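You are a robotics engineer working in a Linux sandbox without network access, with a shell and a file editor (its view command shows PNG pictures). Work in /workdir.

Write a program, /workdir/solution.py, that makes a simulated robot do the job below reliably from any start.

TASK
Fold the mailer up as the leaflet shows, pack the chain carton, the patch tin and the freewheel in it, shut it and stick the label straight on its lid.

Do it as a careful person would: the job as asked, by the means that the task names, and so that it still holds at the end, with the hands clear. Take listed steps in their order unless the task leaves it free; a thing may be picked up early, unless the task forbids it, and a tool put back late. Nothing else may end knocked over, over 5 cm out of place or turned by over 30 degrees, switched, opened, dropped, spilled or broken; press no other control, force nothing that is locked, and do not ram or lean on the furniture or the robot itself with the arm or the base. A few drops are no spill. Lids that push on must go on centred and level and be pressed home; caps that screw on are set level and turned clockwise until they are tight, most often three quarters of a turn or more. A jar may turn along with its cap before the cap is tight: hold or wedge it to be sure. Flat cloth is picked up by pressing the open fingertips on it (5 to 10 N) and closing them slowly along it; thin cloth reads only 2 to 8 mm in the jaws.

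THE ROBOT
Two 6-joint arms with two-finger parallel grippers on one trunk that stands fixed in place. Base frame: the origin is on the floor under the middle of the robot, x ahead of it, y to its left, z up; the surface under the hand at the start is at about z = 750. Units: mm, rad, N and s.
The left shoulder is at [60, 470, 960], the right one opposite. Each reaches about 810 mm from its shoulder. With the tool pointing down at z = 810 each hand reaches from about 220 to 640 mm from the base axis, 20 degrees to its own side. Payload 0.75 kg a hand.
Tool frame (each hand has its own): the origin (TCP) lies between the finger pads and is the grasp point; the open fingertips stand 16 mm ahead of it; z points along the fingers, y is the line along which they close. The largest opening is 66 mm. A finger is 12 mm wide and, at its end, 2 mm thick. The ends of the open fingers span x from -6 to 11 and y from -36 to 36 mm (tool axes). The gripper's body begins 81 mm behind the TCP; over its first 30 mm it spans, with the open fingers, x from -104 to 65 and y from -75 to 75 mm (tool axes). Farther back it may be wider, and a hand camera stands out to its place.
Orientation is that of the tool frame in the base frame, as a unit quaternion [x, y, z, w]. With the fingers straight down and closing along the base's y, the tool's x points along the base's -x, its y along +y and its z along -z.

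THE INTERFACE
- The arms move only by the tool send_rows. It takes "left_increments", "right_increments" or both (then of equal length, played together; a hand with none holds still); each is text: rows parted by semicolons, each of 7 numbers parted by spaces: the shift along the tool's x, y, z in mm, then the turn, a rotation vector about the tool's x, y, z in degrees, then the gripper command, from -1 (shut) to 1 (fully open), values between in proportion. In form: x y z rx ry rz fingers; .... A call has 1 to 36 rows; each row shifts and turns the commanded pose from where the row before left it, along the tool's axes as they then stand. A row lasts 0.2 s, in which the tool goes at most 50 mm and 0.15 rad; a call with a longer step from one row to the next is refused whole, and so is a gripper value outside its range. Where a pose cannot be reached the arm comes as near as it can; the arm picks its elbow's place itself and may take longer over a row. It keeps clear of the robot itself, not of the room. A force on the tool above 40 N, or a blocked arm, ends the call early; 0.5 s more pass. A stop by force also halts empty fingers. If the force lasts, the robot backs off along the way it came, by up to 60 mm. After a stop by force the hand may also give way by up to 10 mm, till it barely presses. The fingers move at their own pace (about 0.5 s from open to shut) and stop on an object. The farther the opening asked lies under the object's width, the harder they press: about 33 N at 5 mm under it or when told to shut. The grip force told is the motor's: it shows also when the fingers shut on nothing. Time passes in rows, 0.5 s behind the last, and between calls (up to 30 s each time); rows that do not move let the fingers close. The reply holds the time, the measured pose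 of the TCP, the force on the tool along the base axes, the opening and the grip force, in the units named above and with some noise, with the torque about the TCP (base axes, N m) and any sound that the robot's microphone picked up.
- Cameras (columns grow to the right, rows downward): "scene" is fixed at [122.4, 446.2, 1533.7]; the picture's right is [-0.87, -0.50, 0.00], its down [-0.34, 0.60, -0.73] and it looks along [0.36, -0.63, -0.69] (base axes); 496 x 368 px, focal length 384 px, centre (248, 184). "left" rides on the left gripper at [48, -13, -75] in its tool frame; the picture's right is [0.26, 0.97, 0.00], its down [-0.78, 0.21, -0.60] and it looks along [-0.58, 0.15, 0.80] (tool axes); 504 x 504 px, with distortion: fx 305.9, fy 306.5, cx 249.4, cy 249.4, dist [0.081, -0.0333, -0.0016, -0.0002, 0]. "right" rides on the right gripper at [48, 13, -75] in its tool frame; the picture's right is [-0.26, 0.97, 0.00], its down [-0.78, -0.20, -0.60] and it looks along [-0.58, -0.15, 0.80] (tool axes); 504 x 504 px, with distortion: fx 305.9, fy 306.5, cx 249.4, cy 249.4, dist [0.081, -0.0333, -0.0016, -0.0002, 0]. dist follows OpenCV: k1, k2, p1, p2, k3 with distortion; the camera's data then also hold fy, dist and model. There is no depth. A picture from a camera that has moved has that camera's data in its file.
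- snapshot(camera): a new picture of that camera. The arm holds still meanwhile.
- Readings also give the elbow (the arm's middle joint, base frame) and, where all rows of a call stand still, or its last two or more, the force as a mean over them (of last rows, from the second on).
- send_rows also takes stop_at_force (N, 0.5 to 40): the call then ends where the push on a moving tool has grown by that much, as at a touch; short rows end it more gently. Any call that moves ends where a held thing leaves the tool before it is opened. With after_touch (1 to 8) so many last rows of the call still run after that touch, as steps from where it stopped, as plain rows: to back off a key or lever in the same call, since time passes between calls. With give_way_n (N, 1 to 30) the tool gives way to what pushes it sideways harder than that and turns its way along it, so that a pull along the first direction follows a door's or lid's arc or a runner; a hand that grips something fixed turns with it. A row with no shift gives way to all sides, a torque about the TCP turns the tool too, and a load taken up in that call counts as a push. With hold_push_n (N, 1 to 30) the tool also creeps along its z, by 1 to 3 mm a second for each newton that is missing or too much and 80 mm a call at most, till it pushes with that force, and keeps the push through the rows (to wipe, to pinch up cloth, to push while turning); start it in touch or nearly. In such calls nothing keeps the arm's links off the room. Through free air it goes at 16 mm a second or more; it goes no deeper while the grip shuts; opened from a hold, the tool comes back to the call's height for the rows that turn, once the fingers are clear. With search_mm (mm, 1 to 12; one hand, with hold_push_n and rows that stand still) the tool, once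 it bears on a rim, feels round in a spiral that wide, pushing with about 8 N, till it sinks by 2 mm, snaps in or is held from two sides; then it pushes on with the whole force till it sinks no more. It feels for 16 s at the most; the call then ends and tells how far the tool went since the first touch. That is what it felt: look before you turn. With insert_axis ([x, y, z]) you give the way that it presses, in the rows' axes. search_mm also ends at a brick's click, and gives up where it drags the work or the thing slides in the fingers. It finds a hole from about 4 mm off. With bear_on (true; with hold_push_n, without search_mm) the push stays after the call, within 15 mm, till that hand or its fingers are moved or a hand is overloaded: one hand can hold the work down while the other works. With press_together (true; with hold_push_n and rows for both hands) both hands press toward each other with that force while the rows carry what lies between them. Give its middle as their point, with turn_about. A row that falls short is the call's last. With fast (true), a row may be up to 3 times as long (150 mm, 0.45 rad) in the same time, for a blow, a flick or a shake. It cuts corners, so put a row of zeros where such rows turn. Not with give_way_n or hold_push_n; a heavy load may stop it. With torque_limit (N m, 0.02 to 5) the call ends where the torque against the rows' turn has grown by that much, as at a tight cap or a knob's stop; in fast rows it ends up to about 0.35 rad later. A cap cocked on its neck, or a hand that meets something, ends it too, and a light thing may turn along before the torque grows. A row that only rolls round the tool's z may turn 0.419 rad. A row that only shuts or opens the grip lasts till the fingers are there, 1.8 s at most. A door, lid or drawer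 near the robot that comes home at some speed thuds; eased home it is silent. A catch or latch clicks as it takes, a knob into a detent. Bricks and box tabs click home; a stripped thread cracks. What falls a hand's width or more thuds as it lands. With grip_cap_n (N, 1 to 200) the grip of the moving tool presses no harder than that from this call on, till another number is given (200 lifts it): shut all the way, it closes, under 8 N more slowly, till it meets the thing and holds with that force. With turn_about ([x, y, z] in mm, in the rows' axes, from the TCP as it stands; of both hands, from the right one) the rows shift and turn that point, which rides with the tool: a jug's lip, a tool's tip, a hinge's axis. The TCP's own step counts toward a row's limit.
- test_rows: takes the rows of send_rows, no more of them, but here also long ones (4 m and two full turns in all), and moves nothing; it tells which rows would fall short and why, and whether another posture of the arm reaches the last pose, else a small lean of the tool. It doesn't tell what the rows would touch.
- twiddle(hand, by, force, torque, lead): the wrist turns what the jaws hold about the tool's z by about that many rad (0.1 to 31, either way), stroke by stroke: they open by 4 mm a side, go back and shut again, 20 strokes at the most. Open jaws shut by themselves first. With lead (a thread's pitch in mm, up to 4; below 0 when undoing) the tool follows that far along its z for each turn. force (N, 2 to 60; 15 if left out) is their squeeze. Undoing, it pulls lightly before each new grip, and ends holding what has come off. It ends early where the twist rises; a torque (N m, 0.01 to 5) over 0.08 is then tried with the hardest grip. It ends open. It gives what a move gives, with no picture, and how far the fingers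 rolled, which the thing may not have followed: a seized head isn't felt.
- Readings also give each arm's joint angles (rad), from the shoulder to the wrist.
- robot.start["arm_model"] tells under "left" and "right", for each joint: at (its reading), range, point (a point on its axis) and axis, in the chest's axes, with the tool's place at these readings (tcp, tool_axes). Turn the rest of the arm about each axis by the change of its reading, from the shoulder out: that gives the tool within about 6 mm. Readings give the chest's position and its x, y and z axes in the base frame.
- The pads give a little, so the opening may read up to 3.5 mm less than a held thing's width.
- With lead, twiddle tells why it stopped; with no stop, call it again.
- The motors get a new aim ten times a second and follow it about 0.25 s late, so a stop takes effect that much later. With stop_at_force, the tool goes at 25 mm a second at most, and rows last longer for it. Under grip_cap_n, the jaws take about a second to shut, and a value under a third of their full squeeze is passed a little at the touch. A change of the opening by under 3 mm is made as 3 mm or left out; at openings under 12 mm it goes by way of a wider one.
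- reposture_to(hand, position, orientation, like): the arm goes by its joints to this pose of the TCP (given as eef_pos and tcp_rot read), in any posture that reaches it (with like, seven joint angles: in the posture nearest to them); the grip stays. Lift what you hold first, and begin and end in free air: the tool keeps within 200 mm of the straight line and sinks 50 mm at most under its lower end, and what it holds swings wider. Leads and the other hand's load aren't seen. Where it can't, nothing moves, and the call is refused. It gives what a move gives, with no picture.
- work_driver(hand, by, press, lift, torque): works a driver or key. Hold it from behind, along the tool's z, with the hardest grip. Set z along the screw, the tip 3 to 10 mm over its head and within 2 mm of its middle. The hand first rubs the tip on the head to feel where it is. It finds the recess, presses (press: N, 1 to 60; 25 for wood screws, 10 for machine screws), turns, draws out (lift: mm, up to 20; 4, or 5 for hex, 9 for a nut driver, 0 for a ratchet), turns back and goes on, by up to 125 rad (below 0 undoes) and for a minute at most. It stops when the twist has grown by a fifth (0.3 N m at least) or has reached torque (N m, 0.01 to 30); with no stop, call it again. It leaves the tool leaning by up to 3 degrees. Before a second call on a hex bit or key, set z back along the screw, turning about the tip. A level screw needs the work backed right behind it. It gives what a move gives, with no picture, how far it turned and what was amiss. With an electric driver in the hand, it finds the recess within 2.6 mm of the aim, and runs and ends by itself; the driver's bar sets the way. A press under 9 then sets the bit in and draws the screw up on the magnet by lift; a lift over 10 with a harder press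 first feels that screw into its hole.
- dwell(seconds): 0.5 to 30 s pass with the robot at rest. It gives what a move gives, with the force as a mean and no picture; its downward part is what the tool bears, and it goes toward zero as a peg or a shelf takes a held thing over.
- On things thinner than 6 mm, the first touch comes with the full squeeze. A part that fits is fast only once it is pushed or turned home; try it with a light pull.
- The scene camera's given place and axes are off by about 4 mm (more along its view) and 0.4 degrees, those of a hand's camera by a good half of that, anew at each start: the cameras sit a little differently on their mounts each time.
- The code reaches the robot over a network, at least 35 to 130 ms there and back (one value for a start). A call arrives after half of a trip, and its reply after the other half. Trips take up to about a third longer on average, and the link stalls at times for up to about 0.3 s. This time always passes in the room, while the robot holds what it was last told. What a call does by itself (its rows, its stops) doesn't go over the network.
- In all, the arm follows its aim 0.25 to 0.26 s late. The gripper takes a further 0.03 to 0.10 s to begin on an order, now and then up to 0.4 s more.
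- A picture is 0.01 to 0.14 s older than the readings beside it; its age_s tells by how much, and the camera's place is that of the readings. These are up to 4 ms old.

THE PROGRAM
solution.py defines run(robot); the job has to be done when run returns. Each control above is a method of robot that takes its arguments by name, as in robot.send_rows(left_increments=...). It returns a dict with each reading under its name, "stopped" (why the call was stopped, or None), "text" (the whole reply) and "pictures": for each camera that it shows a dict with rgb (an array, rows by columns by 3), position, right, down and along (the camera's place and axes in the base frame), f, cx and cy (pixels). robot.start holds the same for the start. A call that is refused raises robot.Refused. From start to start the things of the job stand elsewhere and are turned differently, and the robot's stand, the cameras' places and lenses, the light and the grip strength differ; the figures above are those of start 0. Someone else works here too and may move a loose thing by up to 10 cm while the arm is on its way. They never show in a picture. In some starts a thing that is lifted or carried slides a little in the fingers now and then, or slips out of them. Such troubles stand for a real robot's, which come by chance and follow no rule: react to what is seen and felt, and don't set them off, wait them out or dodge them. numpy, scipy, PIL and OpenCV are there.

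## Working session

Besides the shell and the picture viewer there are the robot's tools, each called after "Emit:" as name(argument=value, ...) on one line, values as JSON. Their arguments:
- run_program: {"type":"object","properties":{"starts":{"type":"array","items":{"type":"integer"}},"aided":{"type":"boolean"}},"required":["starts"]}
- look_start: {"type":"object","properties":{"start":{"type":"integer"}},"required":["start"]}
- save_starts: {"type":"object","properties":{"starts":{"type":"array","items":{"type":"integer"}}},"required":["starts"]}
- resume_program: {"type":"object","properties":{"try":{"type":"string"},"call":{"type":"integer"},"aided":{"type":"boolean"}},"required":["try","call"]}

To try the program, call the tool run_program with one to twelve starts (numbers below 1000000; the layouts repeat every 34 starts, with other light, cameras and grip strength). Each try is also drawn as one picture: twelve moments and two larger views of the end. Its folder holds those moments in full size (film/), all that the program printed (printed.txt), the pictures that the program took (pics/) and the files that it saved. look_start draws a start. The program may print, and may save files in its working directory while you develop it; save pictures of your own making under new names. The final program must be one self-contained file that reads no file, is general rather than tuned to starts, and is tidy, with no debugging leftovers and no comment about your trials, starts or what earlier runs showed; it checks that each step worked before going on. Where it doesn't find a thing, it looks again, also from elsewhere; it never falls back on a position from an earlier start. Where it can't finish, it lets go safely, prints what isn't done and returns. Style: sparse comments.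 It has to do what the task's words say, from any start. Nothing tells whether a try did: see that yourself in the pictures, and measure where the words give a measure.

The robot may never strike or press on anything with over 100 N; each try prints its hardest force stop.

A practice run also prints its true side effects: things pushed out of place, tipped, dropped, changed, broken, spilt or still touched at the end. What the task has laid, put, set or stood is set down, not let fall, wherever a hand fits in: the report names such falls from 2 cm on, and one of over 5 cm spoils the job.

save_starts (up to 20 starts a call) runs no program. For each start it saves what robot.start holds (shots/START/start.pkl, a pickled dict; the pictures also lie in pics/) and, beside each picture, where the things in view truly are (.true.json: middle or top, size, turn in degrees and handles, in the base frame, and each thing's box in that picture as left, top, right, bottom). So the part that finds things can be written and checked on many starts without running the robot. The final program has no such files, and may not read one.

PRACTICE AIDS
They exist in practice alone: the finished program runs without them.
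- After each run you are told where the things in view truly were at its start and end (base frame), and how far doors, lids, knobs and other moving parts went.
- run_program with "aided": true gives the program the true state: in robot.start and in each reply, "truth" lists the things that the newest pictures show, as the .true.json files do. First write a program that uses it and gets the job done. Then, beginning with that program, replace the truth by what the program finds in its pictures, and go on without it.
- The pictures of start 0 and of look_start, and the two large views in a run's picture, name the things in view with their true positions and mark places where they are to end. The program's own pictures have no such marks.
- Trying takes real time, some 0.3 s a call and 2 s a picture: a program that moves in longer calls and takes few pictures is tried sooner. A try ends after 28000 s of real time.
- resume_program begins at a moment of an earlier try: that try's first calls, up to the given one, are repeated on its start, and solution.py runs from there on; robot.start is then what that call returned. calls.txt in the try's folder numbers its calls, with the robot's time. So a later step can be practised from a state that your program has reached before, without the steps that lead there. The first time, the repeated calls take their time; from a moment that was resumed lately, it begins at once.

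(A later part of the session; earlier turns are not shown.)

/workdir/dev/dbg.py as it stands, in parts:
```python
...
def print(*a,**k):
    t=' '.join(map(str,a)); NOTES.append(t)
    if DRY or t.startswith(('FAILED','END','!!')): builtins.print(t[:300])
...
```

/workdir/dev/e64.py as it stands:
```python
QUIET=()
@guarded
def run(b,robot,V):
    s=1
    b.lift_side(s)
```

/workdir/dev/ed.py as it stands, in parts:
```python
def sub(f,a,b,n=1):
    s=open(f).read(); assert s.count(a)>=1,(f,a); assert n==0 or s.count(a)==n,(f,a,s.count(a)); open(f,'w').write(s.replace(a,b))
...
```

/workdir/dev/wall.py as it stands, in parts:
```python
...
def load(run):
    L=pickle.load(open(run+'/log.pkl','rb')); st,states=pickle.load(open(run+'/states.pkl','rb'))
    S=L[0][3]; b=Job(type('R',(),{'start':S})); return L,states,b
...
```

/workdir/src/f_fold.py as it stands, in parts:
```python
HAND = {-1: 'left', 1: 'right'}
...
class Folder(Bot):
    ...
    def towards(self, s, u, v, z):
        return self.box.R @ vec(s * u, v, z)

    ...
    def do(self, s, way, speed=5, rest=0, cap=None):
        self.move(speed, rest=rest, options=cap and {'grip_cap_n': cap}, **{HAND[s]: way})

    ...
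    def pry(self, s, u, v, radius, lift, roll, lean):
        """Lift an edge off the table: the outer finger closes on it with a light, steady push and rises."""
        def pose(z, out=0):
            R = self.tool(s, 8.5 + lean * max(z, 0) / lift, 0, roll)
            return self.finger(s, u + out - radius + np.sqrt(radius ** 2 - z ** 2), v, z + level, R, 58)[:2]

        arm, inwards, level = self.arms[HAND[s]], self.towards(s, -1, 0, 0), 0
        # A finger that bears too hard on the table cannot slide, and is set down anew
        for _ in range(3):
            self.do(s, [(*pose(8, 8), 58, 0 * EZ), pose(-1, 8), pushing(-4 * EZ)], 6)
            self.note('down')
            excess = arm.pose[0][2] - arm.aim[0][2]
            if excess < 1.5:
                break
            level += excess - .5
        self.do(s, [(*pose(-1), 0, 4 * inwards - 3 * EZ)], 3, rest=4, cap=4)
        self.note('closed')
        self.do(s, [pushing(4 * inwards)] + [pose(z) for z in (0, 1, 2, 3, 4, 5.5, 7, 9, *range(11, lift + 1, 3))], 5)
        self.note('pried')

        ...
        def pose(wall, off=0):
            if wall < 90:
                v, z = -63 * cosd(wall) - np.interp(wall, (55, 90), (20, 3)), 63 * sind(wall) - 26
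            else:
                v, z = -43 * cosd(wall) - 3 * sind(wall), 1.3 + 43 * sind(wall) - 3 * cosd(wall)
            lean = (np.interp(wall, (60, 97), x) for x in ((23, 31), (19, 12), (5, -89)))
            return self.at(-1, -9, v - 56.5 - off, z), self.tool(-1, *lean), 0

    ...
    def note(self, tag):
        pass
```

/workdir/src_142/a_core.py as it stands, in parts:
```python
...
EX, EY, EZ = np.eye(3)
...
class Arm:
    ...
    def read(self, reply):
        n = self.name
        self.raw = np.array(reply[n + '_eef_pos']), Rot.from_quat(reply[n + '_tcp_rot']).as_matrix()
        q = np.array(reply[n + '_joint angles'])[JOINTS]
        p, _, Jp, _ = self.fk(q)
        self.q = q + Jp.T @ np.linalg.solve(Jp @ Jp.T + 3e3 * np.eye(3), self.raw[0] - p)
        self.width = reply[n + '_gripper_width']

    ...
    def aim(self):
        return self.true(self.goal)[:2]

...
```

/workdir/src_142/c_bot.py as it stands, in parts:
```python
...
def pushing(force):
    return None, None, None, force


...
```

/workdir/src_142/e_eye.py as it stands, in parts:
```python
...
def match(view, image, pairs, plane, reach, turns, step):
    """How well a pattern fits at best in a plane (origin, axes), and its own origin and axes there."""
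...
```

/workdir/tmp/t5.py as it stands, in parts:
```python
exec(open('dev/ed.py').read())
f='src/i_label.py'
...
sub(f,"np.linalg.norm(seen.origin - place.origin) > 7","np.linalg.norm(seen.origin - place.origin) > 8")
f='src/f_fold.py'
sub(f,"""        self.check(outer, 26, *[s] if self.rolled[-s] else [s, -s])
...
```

```bash
cd /workdir && cat > dev/prystat2.py <<'EOF'
import glob,re,sys,pickle,numpy as np
for f in sorted(sum((glob.glob('runs/%s/notes.txt'%a) for a in sys.argv[1:]),[])):
    L=open(f,errors='ignore').read().split('\n'); log={x[0]:x for x in pickle.load(open(f.replace('notes.txt','log.pkl'),'rb'))}
    for a,b in zip(L,L[1:]):
        m=re.match(r'(\d+) closed ([lr]) \[(.*?)\] e\[(.*?)\] F\[(.*?)\] w(\d+)',a)
        if not m: continue
        p,e,F=([float(x) for x in m[i].split()] for i in (3,4,5)); h={'l':'left','r':'right'}[m[2]]; n=int(m[1])
        if abs(p[0])<160 or h!='right': continue
        r=lambda k:log[k][3]
        print(f.split('/')[1],'free Fz%5.1f'%r(n-2)[h+'_force'][2],'down Fz%5.1f'%r(n-1)[h+'_force'][2],'dz%5.1f'%(r(n)[h+'_eef_pos'][2]-r(n-1)[h+'_eef_pos'][2]),'closed z%.1f e%.1f Fz%3d w%s tip%.1f'%(p[2],e[2],F[2],m[6],abs(p[0])+int(m[6])/2),'g%.1f'%r(n)[h+'_grasp_force'],re.findall(r'RIW-?\d+',b))
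EOF
python dev/prystat2.py '144*' '123*' '155*' '132*'
```

```text
123_start254 free Fz  3.7 down Fz 19.1 dz -0.7 closed z5.1 e1.8 Fz 14 w52 tip226.2 g5.6 ['RIW44']
123_start256 free Fz  3.4 down Fz 11.9 dz -0.7 closed z4.8 e1.5 Fz 19 w52 tip229.6 g8.3 ['RIW-10']
123_start257 free Fz  3.3 down Fz 17.5 dz -0.7 closed z4.8 e1.5 Fz 15 w52 tip228.0 g5.9 ['RIW38']
123_start258 free Fz  4.2 down Fz 23.0 dz -1.0 closed z5.0 e1.7 Fz 18 w51 tip229.9 g8.6 ['RIW-11']
123_start259 free Fz  4.5 down Fz 19.9 dz -0.2 closed z4.8 e1.5 Fz 13 w52 tip224.6 g3.8 ['RIW34']
123_start260 free Fz  3.6 down Fz 17.4 dz -0.5 closed z4.6 e1.3 Fz 16 w54 tip228.7 g6.3 ['RIW48']
123_start261 free Fz  2.8 down Fz 20.9 dz -0.2 closed z4.2 e0.9 Fz 15 w54 tip228.9 g4.9 ['RIW29']
123_start262 free Fz  4.2 down Fz 11.2 dz -0.6 closed z4.0 e0.7 Fz  8 w51 tip223.6 g3.5 ['RIW40']
123_start263 free Fz  3.6 down Fz 16.1 dz -0.8 closed z3.9 e0.6 Fz 10 w52 tip224.8 g4.1 ['RIW32']
123_start264 free Fz  3.9 down Fz 15.7 dz -0.7 closed z4.2 e0.9 Fz 10 w53 tip224.8 g4.1 ['RIW31']
123_start265 free Fz  4.2 down Fz 14.5 dz -0.3 closed z4.6 e1.3 Fz 16 w60 tip231.5 g5.2 []
123_start266 free Fz  3.3 down Fz 14.6 dz -0.5 closed z4.2 e1.0 Fz 11 w52 tip223.3 g3.7 ['RIW24']
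132_start256 free Fz  4.0 down Fz 15.5 dz -1.0 closed z4.7 e1.4 Fz 17 w56 tip231.0 g6.9 ['RIW30']
132_start257 free Fz  3.7 down Fz 19.8 dz -0.7 closed z5.0 e1.7 Fz 20 w53 tip226.0 g5.5 ['RIW39']
132_start262 free Fz  3.8 down Fz 21.6 dz -0.3 closed z3.9 e0.6 Fz 21 w57 tip226.4 g5.7 ['RIW31']
132_start264 free Fz  4.2 down Fz 19.0 dz -0.1 closed z4.6 e1.3 Fz 10 w55 tip224.3 g2.9 ['RIW26']
132_start265 free Fz  3.3 down Fz 18.7 dz -0.1 closed z4.7 e1.4 Fz 16 w56 tip228.4 g5.3 ['RIW31']
132_start266 free Fz  4.6 down Fz 18.4 dz -0.7 closed z4.1 e0.8 Fz 10 w52 tip225.0 g4.1 ['RIW30']
132_start267 free Fz  4.0 down Fz 22.2 dz -0.4 closed z4.7 e1.4 Fz 13 w55 tip225.9 g3.8 ['RIW26']
132_start268 free Fz  4.7 down Fz 11.1 dz -1.0 closed z3.4 e0.2 Fz 16 w49 tip227.4 g8.6 ['RIW-12']
132_start269 free Fz  4.5 down Fz 14.7 dz -0.3 closed z4.4 e1.1 Fz 13 w55 tip226.3 g4.1 ['RIW30']
132_start270 free Fz  2.8 down Fz 15.0 dz -0.3 closed z4.6 e1.3 Fz 18 w55 tip229.4 g5.8 ['RIW29']
132_start271 free Fz  3.6 down Fz 15.4 dz -1.1 closed z3.8 e0.5 Fz 14 w50 tip227.9 g8.7 ['RIW-12']
132_start278 free Fz  4.5 down Fz 14.7 dz -0.3 closed z4.2 e0.9 Fz 12 w54 tip225.2 g4.4 ['RIW32']
144_start319 free Fz  3.9 down Fz 14.3 dz -0.6 closed z4.0 e0.7 Fz 10 w52 tip223.2 g4.1 ['RIW28']
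144_start330 free Fz  4.2 down Fz 18.7 dz -1.1 closed z3.5 e0.2 Fz 14 w51 tip225.9 g5.0 ['RIW31']
144_start331 free Fz  3.8 down Fz 20.5 dz -0.4 closed z4.1 e0.8 Fz 18 w53 tip229.1 g6.7 ['RIW-10']
144_start332 free Fz  3.6 down Fz 13.8 dz -0.7 closed z3.8 e0.6 Fz 10 w49 tip224.1 g5.6 ['RIW34']
144_start333 free Fz  2.7 down Fz 18.4 dz -1.3 closed z3.6 e0.4 Fz 15 w49 tip228.2 g8.6 ['RIW36']
144_start334 free Fz  3.2 down Fz 17.5 dz -0.8 closed z3.8 e0.5 Fz 10 w51 tip223.1 g4.2 ['RIW30']
144_start335 free Fz  3.3 down Fz 19.6 dz -0.6 closed z4.5 e1.2 Fz 20 w52 tip228.1 g8.7 ['RIW30']
144_start336 free Fz  3.1 down Fz 20.5 dz -0.5 closed z4.0 e0.7 Fz 18 w54 tip228.1 g6.6 ['RIW41']
144_start337 free Fz  3.6 down Fz 19.3 dz -0.4 closed z4.5 e1.2 Fz 15 w56 tip227.2 g4.7 ['RIW32']
144_start338 free Fz  4.2 down Fz 14.5 dz -0.6 closed z4.5 e1.2 Fz 25 w52 tip229.7 g6.1 ['RIW32']
144_start339 free Fz  3.5 down Fz 14.6 dz -0.4 closed z3.8 e0.5 Fz  6 w49 tip224.0 g3.9 ['RIW32']
144_start340 free Fz  3.1 down Fz 17.7 dz -0.2 closed z5.4 e2.1 Fz 24 w61 tip231.0 g6.2 []
144_start340 free Fz  3.8 down Fz 21.1 dz  0.1 closed z5.4 e2.1 Fz 20 w59 tip232.8 g5.7 ['RIW3']
155_start340 free Fz 22.2 down Fz 14.6 dz -0.3 closed z5.3 e0.4 Fz 23 w61 tip232.7 g6.0 []
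```

```bash
cd /workdir && python - <<'EOF'
exec(open('dev/ed.py').read())
sub('src/f_fold.py','''        # A finger that bears too hard on the table cannot slide, and is set down anew
        for _ in range(3):
            self.do(s, [(*pose(8, 8), 58, 0 * EZ), pose(-1, 8), pushing(-4 * EZ)], 6)
            self.note('down')
            excess = arm.pose[0][2] - arm.aim[0][2]
            if excess < 1.5:
                break
            level += excess - .5
        self.do(s, [(*pose(-1), 0, 4 * inwards - 3 * EZ)], 3, rest=4, cap=4)
        self.note('closed')
''','''        self.do(s, [(*pose(8, 8), 58, 0 * EZ), pose(-1, 8), pushing(-4 * EZ)], 6)
        # A finger that sticks on the table is eased till it slides to the edge
        for level in max(arm.pose[0][2] - arm.aim[0][2] - 3, 0) + np.arange(4):
            self.do(s, [(*pose(-1), 0, 4 * inwards - 3 * EZ)], 3, rest=4, cap=4)
            self.note('closed')
            if arm.width < 58 or (arm.aim[0] - arm.pose[0]) @ inwards + (arm.width - 58) / 2 < 4:
                break
''')
EOF
python dev/mk.py dev/e64.py 144_start340 223
```

```text
144_start340 223
```

Emit:
resume_program(try="144_start340", call=223, aided=true)

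```text
start 340: the program ran to its end; ended at 662 s after 5 calls; force stops 1, the hardest at 40 N; side effects: spares box is still touched; picture: runs/156_start340/film.png
truly, at the start (base frame, mm): mailer middle [431.0, -256.0, 751.0], turned -90.0 degrees; chain carton middle [341.0, 152.0, 759.0], turned -83.0 degrees; mailer inside top [435.0, -256.0, 753.0], turned -90.0 degrees; patch tin middle [535.0, 88.0, 758.0], turned 38.0 degrees; freewheel middle [519.0, -25.0, 758.0], turned 11.0 degrees; label middle [598.0, -476.0, 825.0], turned -91.0 degrees; mailer left inner wall middle [431.0, -62.0, 751.0], turned to 0.0 degrees (shut 90.0, open 0.0); mailer left wall top middle [431.0, -96.0, 751.0], turned to 0.0 degrees (shut 90.0, open 0.0); mailer right wall top middle [432.0, -416.0, 751.0], turned to 0.0 degrees (shut 90.0, open 0.0); mailer right outer wall middle [432.0, -381.0, 751.0], turned to -0.0 degrees (shut 90.0, open 0.0); mailer right inner wall middle [432.0, -450.0, 751.0], turned to 0.0 degrees (shut 90.0, open 0.0); mailer left front ear middle [345.0, -141.0, 751.0], turned to -0.0 degrees (shut 90.0, open 0.0); mailer left outer wall middle [431.0, -131.0, 751.0], turned to -0.0 degrees (shut 90.0, open 0.0); mailer right front ear middle [345.0, -371.0, 751.0], turned to -0.0 degrees (shut 90.0, open 0.0); mailer right back ear middle [518.0, -371.0, 751.0], turned to 0.0 degrees (shut 90.0, open 0.0); mailer front wall middle [344.0, -256.0, 751.0], turned to 0.0 degrees (shut 90.0, open 0.0)
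truly, at the end (base frame, mm): mailer middle [360.0, -38.0, 751.0], turned -91.0 degrees; chain carton middle [596.0, 257.0, 759.0], turned -180.0 degrees; mailer inside top [364.0, -38.0, 753.0], turned -91.0 degrees; patch tin middle [516.0, 166.0, 758.0], turned 43.0 degrees; freewheel middle [387.0, 246.0, 758.0], turned 24.0 degrees; label middle [598.0, -476.0, 825.0], turned -91.0 degrees; mailer right inner wall middle [357.0, -232.0, 752.0], turned to -0.0 degrees (shut 90.0, open 0.0); mailer right wall top middle [357.0, -198.0, 752.0], turned to -0.0 degrees (shut 90.0, open 0.0); mailer left outer wall middle [362.0, 87.0, 752.0], turned to 0.3 degrees (shut 90.0, open 0.0); mailer left front ear middle [329.0, 53.0, 782.0], turned to 89.8 degrees (shut 90.0, open 0.0); mailer left back ear middle [448.0, 45.0, 776.0], turned to 102.0 degrees (shut 90.0, open 0.0); mailer right outer wall middle [358.0, -163.0, 752.0], turned to 0.0 degrees (shut 90.0, open 0.0); mailer left wall top middle [363.0, 122.0, 752.0], turned to -0.0 degrees (shut 90.0, open 0.0); mailer back wall middle [448.0, -39.0, 751.0], turned to -0.0 degrees (shut 90.0, open 0.0); mailer front wall middle [303.0, -37.0, 783.0], turned to 88.3 degrees (shut 90.0, open 0.0); mailer right front ear middle [326.0, -126.0, 782.0], turned to 91.4 degrees (shut 90.0, open 0.0)
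truly, parts that move: mailer left inner wall turns from 90 (shut) to 0 (open) degrees: 0 at the start, 0 to 0 on the way, 0 at the end; mailer left wall top turns from 90 (shut) to 0 (open) degrees: 0 at the start, 0 to 0 on the way, -0 at the end; mailer right wall top turns from 90 (shut) to 0 (open) degrees: 0 at the start, 0 to 0 on the way, -0 at the end; mailer right outer wall turns from 90 (shut) to 0 (open) degrees: -0 at the start, -0 to 0.1 on the way, 0 at the end; mailer right inner wall turns from 90 (shut) to 0 (open) degrees: 0 at the start, 0 to 0 on the way, -0 at the end; mailer left front ear turns from 90 (shut) to 0 (open) degrees: -0 at the start, -0 to 89.8 on the way, 89.8 at the end; mailer left outer wall turns from 90 (shut) to 0 (open) degrees: -0 at the start, -0 to 0.4 on the way, 0.3 at the end; mailer right front ear turns from 90 (shut) to 0 (open) degrees: -0 at the start, -0 to 91.4 on the way, 91.4 at the end
FAILED 228 stopped in row 5 (right hand): the force on the tool passed its limit at 40 N (the readings are from after the stop); the commanded pose is now the measured one ['lift_side', 'pry', 'do']
END 228 661.8 [360 -38 751 y-91 t0] FW88 LBE102 LFE90 RFE91
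```

```bash
cd /workdir && cat $(ls -d runs/15*_start340 | tail -1)/notes.txt | cut -c1-160
```

```text
FAILED 228 stopped in row 5 (right hand): the force on the tool passed its limit at 40 N (the readings are from after the stop); the commanded pose is now the m
END 228 661.8 [360 -38 751 y-91 t0] FW88 LBE102 LFE90 RFE91
```

```bash
cd /workdir && python - <<'EOF'
exec(open('dev/ed.py').read())
sub('src/f_fold.py','''            self.do(s, [(*pose(-1), 0, 4 * inwards - 3 * EZ)], 3, rest=4, cap=4)
            self.note('closed')
            if arm.width < 58 or''','''            self.do(s, [(*pose(-1, max(out, 0)), 0, 4 * inwards - 3 * EZ)], 3, rest=4, cap=4)
            self.note('closed')
            if arm.width < 58 or''') if 0 else None
sub('src/f_fold.py','''        # A finger that sticks on the table is eased till it slides to the edge
        for level in max(arm.pose[0][2] - arm.aim[0][2] - 3, 0) + np.arange(4):
''','''        # A finger that sticks on the table is eased till it slides to the edge
        for level in max(arm.pose[0][2] - arm.aim[0][2] - 1.5, 0) + np.arange(4):
''')
sub('src/f_fold.py','''            if arm.width < 58 or (arm''','''            if arm.width < 57 or (arm''')
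EOF
python dev/mk.py dev/e64.py 144_start340 223
```

```text
144_start340 223
```

Emit:
resume_program(try="144_start340", call=223, aided=true)

```text
start 340: the program ran to its end; ended at 706 s after 19 calls; force stops 0; side effects: none; picture: runs/157_start340/film.png
truly, at the start (base frame, mm): mailer middle [431.0, -256.0, 751.0], turned -90.0 degrees; chain carton middle [341.0, 152.0, 759.0], turned -83.0 degrees; mailer inside top [435.0, -256.0, 753.0], turned -90.0 degrees; patch tin middle [535.0, 88.0, 758.0], turned 38.0 degrees; freewheel middle [519.0, -25.0, 758.0], turned 11.0 degrees; label middle [598.0, -476.0, 825.0], turned -91.0 degrees; mailer left inner wall middle [431.0, -62.0, 751.0], turned to 0.0 degrees (shut 90.0, open 0.0); mailer left wall top middle [431.0, -96.0, 751.0], turned to 0.0 degrees (shut 90.0, open 0.0); mailer right wall top middle [432.0, -416.0, 751.0], turned to 0.0 degrees (shut 90.0, open 0.0); mailer right outer wall middle [432.0, -381.0, 751.0], turned to -0.0 degrees (shut 90.0, open 0.0); mailer right inner wall middle [432.0, -450.0, 751.0], turned to 0.0 degrees (shut 90.0, open 0.0); mailer left front ear middle [345.0, -141.0, 751.0], turned to -0.0 degrees (shut 90.0, open 0.0); mailer left outer wall middle [431.0, -131.0, 751.0], turned to -0.0 degrees (shut 90.0, open 0.0); mailer right front ear middle [345.0, -371.0, 751.0], turned to -0.0 degrees (shut 90.0, open 0.0); mailer right back ear middle [518.0, -371.0, 751.0], turned to 0.0 degrees (shut 90.0, open 0.0); mailer front wall middle [344.0, -256.0, 751.0], turned to 0.0 degrees (shut 90.0, open 0.0)
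truly, at the end (base frame, mm): mailer middle [362.0, -37.0, 752.0], turned -91.0 degrees; chain carton middle [596.0, 257.0, 759.0], turned -180.0 degrees; mailer inside top [366.0, -37.0, 753.0], turned -91.0 degrees; patch tin middle [516.0, 166.0, 758.0], turned 43.0 degrees; freewheel middle [387.0, 246.0, 758.0], turned 24.0 degrees; label middle [598.0, -476.0, 825.0], turned -91.0 degrees; mailer right inner wall middle [359.0, -197.0, 828.0], turned to 1.1 degrees (shut 90.0, open 0.0); mailer right wall top middle [360.0, -175.0, 801.0], turned to 1.0 degrees (shut 90.0, open 0.0); mailer right outer wall middle [360.0, -152.0, 775.0], turned to 48.3 degrees (shut 90.0, open 0.0); mailer left inner wall middle [364.0, 157.0, 752.0], turned to -0.0 degrees (shut 90.0, open 0.0); mailer right front ear middle [328.0, -126.0, 783.0], turned to 91.4 degrees (shut 90.0, open 0.0); mailer left wall top middle [364.0, 123.0, 752.0], turned to -0.1 degrees (shut 90.0, open 0.0); mailer right back ear middle [447.0, -123.0, 776.0], turned to 101.8 degrees (shut 90.0, open 0.0); mailer left outer wall middle [363.0, 88.0, 752.0], turned to 0.2 degrees (shut 90.0, open 0.0); mailer left front ear middle [330.0, 53.0, 783.0], turned to 89.7 degrees (shut 90.0, open 0.0); mailer right lid wing middle [535.0, -145.0, 752.0], turned to 0.7 degrees (shut 90.0, open 0.0)
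truly, parts that move: mailer left inner wall turns from 90 (shut) to 0 (open) degrees: 0 at the start, 0 to 0 on the way, -0 at the end; mailer left wall top turns from 90 (shut) to 0 (open) degrees: 0 at the start, -0.1 to 0 on the way, -0.1 at the end; mailer right wall top turns from 90 (shut) to 0 (open) degrees: 0 at the start, 0 to 8.5 on the way, 1 at the end; mailer right outer wall turns from 90 (shut) to 0 (open) degrees: -0 at the start, -0 to 91 on the way, 48.3 at the end; mailer right inner wall turns from 90 (shut) to 0 (open) degrees: 0 at the start, 0 to 7.6 on the way, 1.1 at the end; mailer left front ear turns from 90 (shut) to 0 (open) degrees: -0 at the start, -0 to 89.8 on the way, 89.7 at the end; mailer left outer wall turns from 90 (shut) to 0 (open) degrees: -0 at the start, -0 to 0.4 on the way, 0.2 at the end; mailer right front ear turns from 90 (shut) to 0 (open) degrees: -0 at the start, -0 to 110.7 on the way, 91.4 at the end
END 242 705.2 [362 -37 752 y-91 t0] LFE90 RBE102 RFE91 ROW48
```

```bash
cd /workdir && cat $(ls -d runs/15*_start340 | tail -1)/notes.txt | cut -c1-160
```

```text
228 closed r [201.9  -5.2   4.9] e[ 6.3 -1.2  1. ] F[ 21 -14  22] w59 [360 -37 751 y-91 t0] FW88 LBE102 LFE90 RFE91 stops so far: 1, the hardest at 40 N
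229 closed r [199.   -5.4   5.7] e[ 3.4 -1.4  0.8] F[ 14 -10  15] w65 [360 -37 751 y-91 t0] FW88 LBE102 LFE90 RFE91 stops so far: 1, the hardest at 40 N
230 closed r [193.6  -1.3   7.7] e[-2.   2.7  1.8] F[ 6 -1  0] w63 [360 -37 751 y-91 t0] FW88 LBE102 LFE90 RFE91 stops so far: 1, the hardest at 40 N
231 pried r [174.6  -2.1  52.3] e[-4.2  1.9  1.4] F[ 1 -1 -6] w33 [360 -37 751 y-91 t0] FW88 LBE102 LFE90 RFE91 stops so far: 1, the hardest at 40 N
233 side r [202.6  -2.4  16.4] e[ 0.4  1.6 -0.9] F[0 0 6] w58 [360 -37 751 y-91 t0] FW88 LBE102 LFE90 stops so far: 1, the hardest at 40 N
234 swung r [129.4  -0.6 115.5] e[ 1.2  3.4 -2.9] F[ 1  0 -7] w58 [361 -37 751 y-91 t0] FW88 LBE102 LFE90 RFE91 RIW8 ROW52 RWT8 stops so far: 1, the hardest at 
235 under r [124.2 -11.5  40.8] e[ 1.4  4.2 -1.9] F[-3  7 -6] w58 [361 -37 751 y-91 t0] FW88 LBE102 LFE90 RFE91 RIW2 ROW34 RWT2 stops so far: 1, the hardest at 
236 side r [ 65.7 -12.2  61.3] e[ 9.3  4.4 -3.7] F[17 -7  8] w60 [361 -37 751 y-91 t0] FW88 LBE102 LFE90 RFE105 ROW91 stops so far: 1, the hardest at 40 N
242 == t705 v2 s0.21 err [-1.  -2.  -0.3]  | [362 -37 752 y-91 t0] LFE90 RBE102 RFE91 ROW48 stops so far: 1, the hardest at 40 N
END 242 705.2 [362 -37 752 y-91 t0] LFE90 RBE102 RFE91 ROW48
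```

```bash
cd /workdir && python - <<'EOF'
exec(open('dev/ed.py').read())
s=open('src/f_fold.py').read()
a=s.index("        # A finger that sticks on the table is eased"); b=s.index("        self.do(s, [pushing(4 * inwards)] + [pose(z)")
s=s[:a]+'''        level = max(arm.pose[0][2] - arm.aim[0][2] - 2, 0)
        with suppress(Failed):
            self.do(s, [(*pose(-1), 0, 4 * inwards - 3 * EZ)], 3, rest=4, cap=4)
        self.note('closed')
        # A finger that sticks on the table is eased till it slides to the edge, and set down there
        for z in (0, 1, 2) if stuck() else ():
            self.do(s, [(*pose(z), 0, 4 * inwards - 3 * EZ)], 3, rest=3, cap=4)
            self.note('eased')
            if not stuck():
                self.do(s, [pose(-1)], 1, rest=2)
                self.note('eased')
                break
'''+s[b:]
s=s.replace('''        arm, inwards, level = self.arms[HAND[s]], self.towards(s, -1, 0, 0), 0
''','''        def stuck():
            return arm.width > 57.5 and (pose(-1)[0] - arm.pose[0]) @ inwards + (arm.width - 58) / 2 > 4.5

        arm, inwards, level = self.arms[HAND[s]], self.towards(s, -1, 0, 0), 0
''')
open('src/f_fold.py','w').write(s)
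EOF
python dev/mk.py dev/e64.py 144_start340 223
```

```text
144_start340 223
```

Emit:
resume_program(try="144_start340", call=223, aided=true)

```text
start 340: the program ran to its end; ended at 707 s after 19 calls; force stops 0; side effects: none; picture: runs/158_start340/film.png
truly, at the start (base frame, mm): mailer middle [431.0, -256.0, 751.0], turned -90.0 degrees; chain carton middle [341.0, 152.0, 759.0], turned -83.0 degrees; mailer inside top [435.0, -256.0, 753.0], turned -90.0 degrees; patch tin middle [535.0, 88.0, 758.0], turned 38.0 degrees; freewheel middle [519.0, -25.0, 758.0], turned 11.0 degrees; label middle [598.0, -476.0, 825.0], turned -91.0 degrees; mailer left inner wall middle [431.0, -62.0, 751.0], turned to 0.0 degrees (shut 90.0, open 0.0); mailer left wall top middle [431.0, -96.0, 751.0], turned to 0.0 degrees (shut 90.0, open 0.0); mailer right wall top middle [432.0, -416.0, 751.0], turned to 0.0 degrees (shut 90.0, open 0.0); mailer right outer wall middle [432.0, -381.0, 751.0], turned to -0.0 degrees (shut 90.0, open 0.0); mailer right inner wall middle [432.0, -450.0, 751.0], turned to 0.0 degrees (shut 90.0, open 0.0); mailer left front ear middle [345.0, -141.0, 751.0], turned to -0.0 degrees (shut 90.0, open 0.0); mailer left outer wall middle [431.0, -131.0, 751.0], turned to -0.0 degrees (shut 90.0, open 0.0); mailer right front ear middle [345.0, -371.0, 751.0], turned to -0.0 degrees (shut 90.0, open 0.0); mailer right back ear middle [518.0, -371.0, 751.0], turned to 0.0 degrees (shut 90.0, open 0.0); mailer front wall middle [344.0, -256.0, 751.0], turned to 0.0 degrees (shut 90.0, open 0.0)
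truly, at the end (base frame, mm): mailer middle [362.0, -37.0, 752.0], turned -91.0 degrees; chain carton middle [596.0, 257.0, 759.0], turned -180.0 degrees; mailer inside top [366.0, -37.0, 753.0], turned -91.0 degrees; patch tin middle [516.0, 166.0, 758.0], turned 43.0 degrees; freewheel middle [387.0, 246.0, 758.0], turned 24.0 degrees; label middle [598.0, -476.0, 825.0], turned -91.0 degrees; mailer right inner wall middle [359.0, -191.0, 832.0], turned to 8.3 degrees (shut 90.0, open 0.0); mailer right wall top middle [360.0, -174.0, 802.0], turned to 4.7 degrees (shut 90.0, open 0.0); mailer right outer wall middle [360.0, -151.0, 775.0], turned to 49.0 degrees (shut 90.0, open 0.0); mailer left inner wall middle [364.0, 157.0, 752.0], turned to -0.0 degrees (shut 90.0, open 0.0); mailer right front ear middle [328.0, -126.0, 783.0], turned to 91.4 degrees (shut 90.0, open 0.0); mailer left wall top middle [364.0, 123.0, 752.0], turned to -0.1 degrees (shut 90.0, open 0.0); mailer right back ear middle [447.0, -123.0, 776.0], turned to 101.8 degrees (shut 90.0, open 0.0); mailer left outer wall middle [363.0, 88.0, 752.0], turned to 0.3 degrees (shut 90.0, open 0.0); mailer left front ear middle [330.0, 53.0, 783.0], turned to 89.7 degrees (shut 90.0, open 0.0); mailer front wall middle [304.0, -37.0, 783.0], turned to 88.0 degrees (shut 90.0, open 0.0)
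truly, parts that move: mailer left inner wall turns from 90 (shut) to 0 (open) degrees: 0 at the start, 0 to 0 on the way, -0 at the end; mailer left wall top turns from 90 (shut) to 0 (open) degrees: 0 at the start, -0.1 to 0 on the way, -0.1 at the end; mailer right wall top turns from 90 (shut) to 0 (open) degrees: 0 at the start, 0 to 17.8 on the way, 4.7 at the end; mailer right outer wall turns from 90 (shut) to 0 (open) degrees: -0 at the start, -0 to 91 on the way, 49 at the end; mailer right inner wall turns from 90 (shut) to 0 (open) degrees: 0 at the start, 0 to 24.1 on the way, 8.3 at the end; mailer left front ear turns from 90 (shut) to 0 (open) degrees: -0 at the start, -0 to 89.8 on the way, 89.7 at the end; mailer left outer wall turns from 90 (shut) to 0 (open) degrees: -0 at the start, -0 to 0.4 on the way, 0.3 at the end; mailer right front ear turns from 90 (shut) to 0 (open) degrees: -0 at the start, -0 to 110.6 on the way, 91.4 at the end
END 242 705.9 [362 -37 752 y-91 t0] FW88 LFE90 RBE102 RFE91 RIW8 ROW49 RWT5
```

```bash
cd /workdir && cat $(ls -d runs/15*_start340 | tail -1)/notes.txt | cut -c1-160
```

```text
228 closed r [200.9  -4.4   5.3] e[ 5.3 -0.4  1.9] F[ 18 -11  24] w62 [360 -37 751 y-91 t0] FW88 LBE102 LFE90 RFE91 stops so far: 1, the hardest at 40 N
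229 eased r [194.4  -2.7   6.9] e[-1.2  1.3  2.5] F[ 8 -6  3] w60 [360 -37 751 y-91 t0] FW88 LBE102 LFE90 RFE91 stops so far: 1, the hardest at 40 N
230 eased r [195.4  -1.9   5.5] e[-0.3  2.2  2.1] F[ 14 -11  20] w59 [360 -37 751 y-91 t0] FW88 LBE102 LFE90 RFE91 stops so far: 1, the hardest at 40 N
231 pried r [180.3  -2.   48.3] e[ 1.4  2.1 -0.1] F[ 7 -2 -4] w58 [360 -37 751 y-91 t0] FW88 LBE102 LFE90 RFE91 RIW24 RWT18 stops so far: 1, the hardest at 40 N
233 side r [202.1  -3.5  16. ] e[-0.1  0.5 -1.3] F[-1  1  3] w57 [360 -37 751 y-91 t0] FW88 LBE102 LFE90 RIW7 RWT3 stops so far: 1, the hardest at 40 N
234 swung r [129.6  -1.  116. ] e[ 1.4  3.  -2.4] F[ 2  0 -6] w57 [361 -37 751 y-91 t0] FW88 LBE102 LFE90 RFE91 RIW17 ROW46 RWT13 stops so far: 1, the hardest a
235 under r [124.2 -12.4  40.1] e[ 1.5  3.3 -2.6] F[-4  7 -7] w57 [361 -37 751 y-91 t0] FW88 LBE102 LFE90 RFE91 RIW9 ROW28 RWT6 stops so far: 1, the hardest at 
236 side r [ 66.  -12.4  61.1] e[ 9.7  4.2 -4. ] F[18 -8  8] w59 [361 -37 751 y-91 t0] FW88 LBE102 LFE90 RFE107 RIW8 ROW91 RWT5 stops so far: 1, the hardest at 
242 == t705 v2 s0.20 err [-1.5 -2.  -0.5]  | [362 -37 752 y-91 t0] FW88 LFE90 RBE102 RFE91 RIW8 ROW49 RWT5 stops so far: 1, the hardest at 40 N
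END 242 705.9 [362 -37 752 y-91 t0] FW88 LFE90 RBE102 RFE91 RIW8 ROW49 RWT5
```

```bash
cd /workdir && cat dev/labstat.py | head -30; grep -h " grip (" runs/1[0-4]*/notes.txt | sed -E 's/.*float64\(([0-9.]+)\), Pinch\(.*slant=(-?[0-9]+)\), ([0-9]+)\).*/\3/' | sort -n | uniq -c | tr '\n' ';'; echo; for f in runs/1[2-4]*/notes.txt; do l=$(grep " grip (" $f | tail -1 | sed -E 's/.*float64\(([0-9]+).*slant=(-?[0-9]+)\), ([0-9]+)\).*/c\1 s\2 p\3/'); [ -n "$l" ] && echo "$(basename $(dirname $f)) $l $(grep ' pinch r' $f | sed -E 's/.* w([0-9]+) .*/w\1/' | tr '\n' ' ') $(grep ' held ' $f | awk '{print $3}' | tr '\n' ' ')"; done | awk '{p=substr($4,2)+0; if (p>=46) print}'
```

```text
import pickle,sys,glob,re,numpy as np
from scipy.spatial.transform import Rotation as Rot
for a in sys.argv[1:]:
  for run in sorted(glob.glob('runs/'+a)):
    t=open(run+'/notes.txt',errors='ignore').read()
    ms=re.findall(r'(\d+) pinch ',t); g=re.findall(r'slant=(-?\d+)\), (\d+)',t) or [0]
    if not ms: continue
    n=int(ms[-1]); log={x[0]:x for x in pickle.load(open(run+'/log.pkl','rb'))}; o=''
    lab=lambda k:next((x for x in log[k][3].get('truth',[]) if x['name']=='label'),None)
    l0=lab(n-2)
    if not l0: continue
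    y=np.radians(l0['yaw']+90); R=np.array([[np.cos(y),np.sin(y),0],[-np.sin(y),np.cos(y),0],[0,0,1]])
    for k in (n-1,n,n+1):
        l=lab(k); r=log[k][3]; tip=np.array(r['right_eef_pos'])+Rot.from_quat(r['right_tcp_rot']).apply([4.7,0,16])
        o+=' | %s t%d tip%s'%(np.round(R@(np.array(l['centre'])-l0['centre'])).astype(int),l['tilt'],np.round(R@(tip-l['centre'])).astype(int)) if l else ' | -'
    print(run[5:].replace('_start',':'),g[-1],o, log[n][3]['right_gripper_width'])
      1 30;     71 34;     83 35;     15 37;     47 40;     15 43;      3 45;      4 46;      2 50;      5 55;     12 60;      6 61;      1 504 grip (np.float64(inf), Pinch(along=-33, across=0, slant=-50), 35) r [382.6  94.3 319.2] e[ 1.3 -0.7 -2.4] F[-3  8  3] w66 [376 -33 751 y-94 t0] BW91 FW89 LLW98 LOW90 LWT89 L91 RIW87 RWT92 ;      1 514 grip (np.float64(inf), Pinch(along=-33, across=0, slant=-50), 35) r [381.8  97.1 319.3] e[ 0.8  0.9 -2.3] F[-3  8  4] w66 [376 -33 751 y-94 t0] BW91 FW89 LLW98 LOW90 LWT89 L91 RIW87 RWT92 TF88 ;      1 524 grip (np.float64(inf), Pinch(along=-33, across=0, slant=-50), 35) r [383.6  95.  320.5] e[ 2.7  0.5 -1.1] F[-2  8  4] w66 [376 -33 751 y-94 t0] BW91 FW89 LLW98 LOW90 LWT89 L91 RIW87 RWT92 TF88 ;      1 534 grip (np.float64(inf), Pinch(along=-33, across=0, slant=-50), 35) r [382.1  92.9 319. ] e[ 0.6 -1.6 -2.6] F[-2  7  4] w66 [376 -33 751 y-94 t0] BW91 FW89 LLW98 LOW90 LWT89 L91 RIW87 RWT92 TF88 ;
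121_start215 c80 s-10 p60 w2 w2  1.66 
121_start216 c163 s-30 p55 w2 w8  1.90 
121_start217 c64 s-20 p60 w2 w8  1.71 
123_start254 c30 s-10 p46 w2 w0  1.61 
144_start319 c65 s-20 p61 w2 w9  1.63 
147_start319 c43 s-10 p61 w11  0.85 0.77 
```

```bash
cd /workdir && python dev/labstat.py '121_start21[5-7]' '144_start319' '143_start319' '144_start33[0-3]' '123_start254' 2>&1 | cut -c1-200; grep -h " grip (" runs/*/notes.txt | grep -E ", (5[0-9]|6[01])\)" | wc -l; grep -l -E " grip \(.*, (5[0-9]|6[01])\)" runs/*/notes.txt | tr '\n' ' '; python - <<'EOF'
import pickle
L=pickle.load(open('/workdir/runs/147_start319/log.pkl','rb'))
t=[x for x in L[0][3]['truth'] if 'label' in x['name']]; print(t)
EOF
```

```text
121:215 ('-10', '60')  | [0 0 0] t0 tip[-31   0   1] | [ 6  1 10] t1 tip[-30  -4  -1] | [12  3 59] t63 tip[-13  -2  25] 2.2
121:216 ('-30', '55')  | [0 0 0] t2 tip[-30  -8   6] | [3 0 2] t0 tip[-37 -10   3] | [21  2 55] t58 tip[-17  -4  31] 8.1
121:217 ('-20', '60')  | [0 0 0] t0 tip[-30   3  -3] | [2 0 5] t0 tip[-31  -1  -5] | [14  3 51] t63 tip[-14  -1  27] 8.5
144:319 ('-20', '61')  | [0 0 0] t0 tip[-29   1  -3] | [ 4 -1  3] t0 tip[-33  -2  -4] | [15  1 50] t64 tip[-14  -1  29] 8.6
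Traceback (most recent call last):
  File "/workdir/dev/labstat.py", line 5, in <module>
    t=open(run+'/notes.txt',errors='ignore').read()
      ~~~~^^^^^^^^^^^^^^^^^^^^^^^^^^^^^^^^^^
FileNotFoundError: [Errno 2] No such file or directory: 'runs/143_start319/notes.txt'
28
runs/097_start10/notes.txt runs/097_start12/notes.txt runs/097_start13/notes.txt runs/103_start16/notes.txt runs/107_start112/notes.txt runs/107_start113/notes.txt runs/107_start114/notes.txt runs/107_start118/notes.txt runs/114_start180/notes.txt runs/121_start215/notes.txt runs/121_start216/notes.txt runs/121_start217/notes.txt runs/123_start260/notes.txt runs/144_start319/notes.txt runs/147_start319/notes.txt [{'name': 'label', 'centre': [614.0, -459.0, 825.0], 'size': [60.0, 85.0, 0.0], 'yaw': -58.0, 'tilt': 0, 'foot_top_z': [825.0, 825.0]}, {'name': 'label feeder', 'centre': [625.0, -449.0, 787.0], 'size': [120.0, 118.0, 75.0], 'yaw': -57.0, 'tilt': 0, 'foot_top_z': [750.0, 825.0]}]
```

```bash
cd /workdir && sed -n 424,442p runs/142_start319/calls.txt | tr '\n' ';'; echo; ls runs/143_start319; cat runs/143_start319/printed.txt | cut -c1-250 | head -20; grep -n -B1 -A3 " pinch r" runs/144_start319/notes.txt | cut -c1-100; sed -n 474,486p runs/144_start319/calls.txt | tr '\n' ';'
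```

```text
424 1186.8 s send_rows;425 1188.6 s send_rows;426 1190.2 s send_rows;427 1192.8 s send_rows;428 1196.0 s send_rows;429 1202.1 s send_rows;430 1203.7 s send_rows;431 1203.8 s snapshot;432 1203.9 s snapshot;433 1206.4 s send_rows;434 1212.8 s send_rows;435 1212.9 s snapshot;436 1218.4 s send_rows;437 1218.5 s snapshot;438 1220.6 s send_rows;439 1222.5 s send_rows;440 1223.5 s send_rows;441 1228.1 s send_rows;442 1229.7 s send_rows;
calls.txt
film
film.png
pics
printed.txt
solution.py
clock: 1222.5
left_eef_pos: [353.4, 261.3, 933.0]
left_tcp_rot: [0.518, 0.784, -0.341, -0.003]
left_force: [-0.4, 0.0, -0.6]
left_mean force: [-0.41, -0.23, -0.29]
left_wrist_torque: [-0.03, -0.1, 0.05]
left_gripper_width: 65.8
left_grasp_force: 0.2
left_joint angles: [0.274, 0.213, 0.0, 1.897, 0.674, 1.346, -1.157]
left_elbow: [177.0, 436.9, 1241.0]
right_eef_pos: [559.5, -490.1, 839.6]
right_tcp_rot: [0.512, 0.81, 0.133, 0.253]
right_force: [-4.2, 0.4, -0.5]
right_mean force: [-8.41, -1.25, 6.44]
right_wrist_torque: [-0.01, -0.28, 0.0]
right_gripper_width: 0.0
right_grasp_force: 19.4
right_joint angles: [-0.03, 0.403, 0.0, 1.925, -0.117, 0.234, 1.203]
right_elbow: [232.0, -475.0, 1213.0]
right joints allow a turn about the tool's z of: [1.92, -4.189]
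124-403 == t1073 v2 s0.24 err [ 1.  -0.8 -0.6]  | [351 -24 751 y-90 t0] LBE90 LIW98 LOW90 LWT82 RBE9
125:406 pinch r [ 67.6 130.6 183.9] e[ 1.6  0.2 -4.6] F[ 5 -8  3] w2 [351 -24 751 y-90 t0] BW90 LWT8
126-407 guide r [ 68.1   9.5 188.4] e[ 2.1 -2.1 -2.9] F[ 1 -1  6] w2 [352 -23 751 y-90 t0] BW90 FW89
127-410 == t1090 v1 s0.20 err [-0.5 -0.8  0.2] FLAP+7 | [353 -23 751 y-90 t0] BW90 FW89 L12 RBE90 RF
128-412 wing l [-62.9  41.3 121.5] e[-2.2  0.  -0.9] F[-7 -6  4] w62 [353 -23 751 y-90 t0] BW90 LBE9
--
151-477 close 1.48 [-1.   0.2  0. ] r [456.8 160.7 107.4] e[-3.2 -3.2 -2.5] F[0 2 4] w30 [379 -25 75
152:479 pinch r [464.3 190.2  78.6] e[2.8 3.6 1.6] F[  0 -13  10] w9 [379 -25 751 y-91 t0] BW91 FW89
153-483 == t1273 v1 s0.23 err [ 0.5  0.2 -0.1]  | [379 -25 751 y-91 t0] BW91 FW89 LOW90 LWT82 L92 RI
154-487 held 1.63 5 r [ 22.2 -31.8 141.7] e[ 2.2  0.2 -8.3] F[1 1 2] w0 [379 -25 751 y-91 t0] BW91 F
155-491 laid r [ 24.2 -32.5  74.2] e[2.8 2.9 5.1] F[7 0 9] w0 [379 -25 751 y-91 t0] BW91 FW89 LIW97 
474 1257.7 s send_rows;475 1257.8 s snapshot;476 1263.2 s send_rows;477 1263.3 s snapshot;478 1265.4 s send_rows;479 1267.4 s send_rows;480 1272.0 s send_rows;481 1273.6 s send_rows;482 1273.7 s snapshot;483 1274.1 s snapshot;484 1282.0 s send_rows;485 1284.8 s send_rows;486 1290.3 s send_rows;
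```

```bash
cd /workdir && cat > tmp/lab0.py <<'EOF'
import numpy as np
from scipy.spatial.transform import Rotation as Rot
def run(robot):
    S={}
    def show(tag,r):
        l=next((x for x in r.get('truth',[]) if x['name']=='label'),None)
        if l and 'l0' not in S: S['l0']=l
        if 'l0' not in S: print(tag,'no label'); return
        l0=S['l0']; y=np.radians(l0['yaw']+90); R=np.array([[np.cos(y),np.sin(y),0],[-np.sin(y),np.cos(y),0],[0,0,1]]); S['R']=R
        T=Rot.from_quat(r['right_tcp_rot']); S['T']=T.as_matrix(); tip=np.array(r['right_eef_pos'])+T.apply([4.7,0,16])
        print(tag,l and (np.round(R@(np.array(l['centre'])-l0['centre'])),l['tilt']),'tip',np.round(R@(tip-l0['centre'])),'w',r['right_gripper_width'],np.round(R@r['right_force']))
    def go(rows,**k):
        return robot.send_rows(right_increments='; '.join('%.2f %.2f %.2f 0 0 0 %.3f'%(*(S['T'].T@S['R'].T@np.array(d,float)),w/33-1) for d,w in rows),**k)
    show('start',robot.start); print(np.round(S['R']@S['T'],2).tolist())
    Z=(0,0,0)
    exec(PLAN,dict(locals()))
    robot.snapshot(camera='right')
PLAN='''
show('shut',go([(Z,0)]*5))
'''
EOF
cp tmp/lab0.py solution.py
```

```text
(no output)
```

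Emit:
resume_program(try="142_start319", call=438, aided=true)

```text
start 319: the program ran to its end; ended at 1223 s after 2 calls; force stops 0; side effects: none; picture: runs/159_start319/film.png
truly, at the start (base frame, mm): mailer middle [328.0, -123.0, 751.0], turned -129.0 degrees; chain carton middle [601.0, 176.0, 759.0], turned 9.0 degrees; mailer inside top [331.0, -125.0, 753.0], turned -129.0 degrees; patch tin middle [479.0, 222.0, 758.0], turned -48.0 degrees; freewheel middle [565.0, 57.0, 758.0], turned 53.0 degrees; label middle [590.0, -471.0, 825.0], turned -57.0 degrees; mailer right back ear middle [323.0, -266.0, 751.0], turned to 0.0 degrees (shut 90.0, open 0.0); mailer back wall middle [396.0, -178.0, 751.0], turned to -0.0 degrees (shut 90.0, open 0.0); mailer right outer wall middle [249.0, -220.0, 751.0], turned to -0.0 degrees (shut 90.0, open 0.0); mailer right lid wing middle [397.0, -315.0, 751.0], turned to 0.0 degrees (shut 90.0, open 0.0); mailer left front ear middle [333.0, 21.0, 751.0], turned to -0.0 degrees (shut 90.0, open 0.0); mailer right wall top middle [227.0, -247.0, 751.0], turned to 0.0 degrees (shut 90.0, open 0.0); mailer lid middle [463.0, -233.0, 751.0], turned to -0.0 degrees (shut 90.0, open 0.0); mailer right inner wall middle [206.0, -273.0, 751.0], turned to 0.0 degrees (shut 90.0, open 0.0); mailer front wall middle [260.0, -67.0, 751.0], turned to 0.0 degrees (shut 90.0, open 0.0); mailer left outer wall middle [407.0, -26.0, 751.0], turned to -0.0 degrees (shut 90.0, open 0.0)
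truly, at the end (base frame, mm): mailer middle [380.0, -27.0, 751.0], turned -89.0 degrees; chain carton middle [378.0, -26.0, 779.0], turned -91.0 degrees; mailer inside top [384.0, -27.0, 753.0], turned -89.0 degrees; patch tin middle [383.0, 7.0, 761.0], turned -180.0 degrees; freewheel middle [379.0, -66.0, 761.0], turned -12.0 degrees; label middle [614.0, -459.0, 825.0], turned -58.0 degrees; label feeder middle [625.0, -449.0, 787.0], turned -57.0 degrees; mailer left wall top middle [379.0, 64.0, 815.0], turned to 85.9 degrees (shut 90.0, open 0.0); mailer left outer wall middle [379.0, 67.0, 783.0], turned to 89.6 degrees (shut 90.0, open 0.0); mailer left front ear middle [347.0, 63.0, 782.0], turned to 89.5 degrees (shut 90.0, open 0.0); mailer left inner wall middle [379.0, 60.0, 784.0], turned to 93.5 degrees (shut 90.0, open 0.0); mailer lid middle [381.0, -27.0, 812.0], turned to 91.5 degrees (shut 90.0, open 0.0); mailer front wall middle [323.0, -27.0, 783.0], turned to 89.3 degrees (shut 90.0, open 0.0); mailer back wall middle [436.0, -26.0, 783.0], turned to 90.9 degrees (shut 90.0, open 0.0); mailer leaflet middle [775.0, -116.0, 883.0], turned -87.0 degrees
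truly, parts that move: mailer right back ear turns from 90 (shut) to 0 (open) degrees: 0 at the start, -0.1 to 172 on the way, 89.5 at the end; mailer back wall turns from 90 (shut) to 0 (open) degrees: -0 at the start, -0 to 91.2 on the way, 90.9 at the end; mailer right outer wall turns from 90 (shut) to 0 (open) degrees: -0 at the start, -0 to 91 on the way, 89.6 at the end; mailer right lid wing turns from 90 (shut) to 0 (open) degrees: 0 at the start, -4.8 to 104.4 on the way, 89 at the end; mailer left front ear turns from 90 (shut) to 0 (open) degrees: -0 at the start, -50.4 to 153.2 on the way, 89.5 at the end; mailer right wall top turns from 90 (shut) to 0 (open) degrees: 0 at the start, -0.8 to 98.8 on the way, 84.6 at the end; mailer lid turns from 90 (shut) to 0 (open) degrees: -0 at the start, -57.9 to 91.5 on the way, 91.5 at the end; mailer right inner wall turns from 90 (shut) to 0 (open) degrees: 0 at the start, -0.1 to 109.9 on the way, 94.8 at the end
start (array([0., 0., 0.]), 0) tip [-28.   2.  -2.] w 29.9 [-5.  4.  2.]
[[0.19, 0.88, 0.44], [0.94, -0.04, -0.33], [-0.27, 0.47, -0.84]]
shut (array([27., -3.,  0.]), 0) tip [-28.  -0.  -0.] w 0.0 [-4.  1. -1.]
```

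```bash
cd /workdir && python - <<'EOF'
s=open('tmp/lab0.py').read()
s=s[:s.index("PLAN='''")]+"""PLAN='''
show('ready',go([(Z,40),(Z,40),((6,0,-4),40),(Z,40)]))
show('shut',go([((-6/8,0,8/8),w) for w in (37,33,29,24,19,14,8,0)]+[(Z,0)]*3))
show('up',go([((1,0,4.5),0)]*4+[((3,0,5),0)]*5))
'''
"""
open('solution.py','w').write(s)
EOF
```

```text
(no output)
```

Emit:
resume_program(try="142_start319", call=438, aided=true)

```text
start 319: the program ran to its end; ended at 1228 s after 4 calls; force stops 0; side effects: spares label is still touched; picture: runs/160_start319/film.png
truly, at the start (base frame, mm): mailer middle [328.0, -123.0, 751.0], turned -129.0 degrees; chain carton middle [601.0, 176.0, 759.0], turned 9.0 degrees; mailer inside top [331.0, -125.0, 753.0], turned -129.0 degrees; patch tin middle [479.0, 222.0, 758.0], turned -48.0 degrees; freewheel middle [565.0, 57.0, 758.0], turned 53.0 degrees; label middle [590.0, -471.0, 825.0], turned -57.0 degrees; mailer right back ear middle [323.0, -266.0, 751.0], turned to 0.0 degrees (shut 90.0, open 0.0); mailer back wall middle [396.0, -178.0, 751.0], turned to -0.0 degrees (shut 90.0, open 0.0); mailer right outer wall middle [249.0, -220.0, 751.0], turned to -0.0 degrees (shut 90.0, open 0.0); mailer right lid wing middle [397.0, -315.0, 751.0], turned to 0.0 degrees (shut 90.0, open 0.0); mailer left front ear middle [333.0, 21.0, 751.0], turned to -0.0 degrees (shut 90.0, open 0.0); mailer right wall top middle [227.0, -247.0, 751.0], turned to 0.0 degrees (shut 90.0, open 0.0); mailer lid middle [463.0, -233.0, 751.0], turned to -0.0 degrees (shut 90.0, open 0.0); mailer right inner wall middle [206.0, -273.0, 751.0], turned to 0.0 degrees (shut 90.0, open 0.0); mailer front wall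 middle [260.0, -67.0, 751.0], turned to 0.0 degrees (shut 90.0, open 0.0); mailer left outer wall middle [407.0, -26.0, 751.0], turned to -0.0 degrees (shut 90.0, open 0.0)
truly, at the end (base frame, mm): label middle [599.0, -463.0, 845.0], turned -57.0 degrees; label feeder middle [624.0, -449.0, 787.0], turned -57.0 degrees; mailer left wall top middle [379.0, 64.0, 815.0], turned to 85.9 degrees (shut 90.0, open 0.0); mailer left outer wall middle [379.0, 67.0, 783.0], turned to 89.6 degrees (shut 90.0, open 0.0); mailer left lid wing middle [380.0, 52.0, 789.0], turned to 97.7 degrees (shut 90.0, open 0.0); mailer lid middle [381.0, -27.0, 812.0], turned to 91.5 degrees (shut 90.0, open 0.0); mailer front wall middle [323.0, -27.0, 783.0], turned to 89.3 degrees (shut 90.0, open 0.0); mailer back wall middle [436.0, -26.0, 783.0], turned to 90.9 degrees (shut 90.0, open 0.0); mailer right wall top middle [381.0, -117.0, 815.0], turned to 84.6 degrees (shut 90.0, open 0.0); mailer right inner wall middle [381.0, -113.0, 784.0], turned to 94.8 degrees (shut 90.0, open 0.0); mailer leaflet middle [775.0, -116.0, 883.0], turned -87.0 degrees
truly, parts that move: mailer right back ear turns from 90 (shut) to 0 (open) degrees: 0 at the start, 0 to 0 on the way, 0 at the end; mailer back wall turns from 90 (shut) to 0 (open) degrees: -0 at the start, -0 to 90.9 on the way, 90.9 at the end; mailer right outer wall turns from 90 (shut) to 0 (open) degrees: -0 at the start, -0 to -0 on the way, -0 at the end; mailer right lid wing turns from 90 (shut) to 0 (open) degrees: 0 at the start, 0 to 0 on the way, 0 at the end; mailer left front ear turns from 90 (shut) to 0 (open) degrees: -0 at the start, -0 to -0 on the way, -0 at the end; mailer right wall top turns from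 90 (shut) to 0 (open) degrees: 0 at the start, 0 to 84.6 on the way, 84.6 at the end; mailer lid turns from 90 (shut) to 0 (open) degrees: -0 at the start, -0 to 91.5 on the way, 91.5 at the end; mailer right inner wall turns from 90 (shut) to 0 (open) degrees: 0 at the start, 0 to 94.8 on the way, 94.8 at the end
start (array([0., 0., 0.]), 0) tip [-28.   2.  -2.] w 29.9 [-5.  4.  2.]
[[0.19, 0.88, 0.44], [0.94, -0.04, -0.33], [-0.27, 0.47, -0.84]]
ready (array([0., 0., 0.]), 0) tip [-25.  -0.  -6.] w 40.0 [-6.  3.  4.]
shut (array([ 8.,  1., 12.]), 0) tip [-19.  -2.   8.] w 0.8 [10. -3.  5.]
up (array([12.,  2., 20.]), 28) tip [-13.   0.  24.] w 0.0 [-1.  1. -6.]
```

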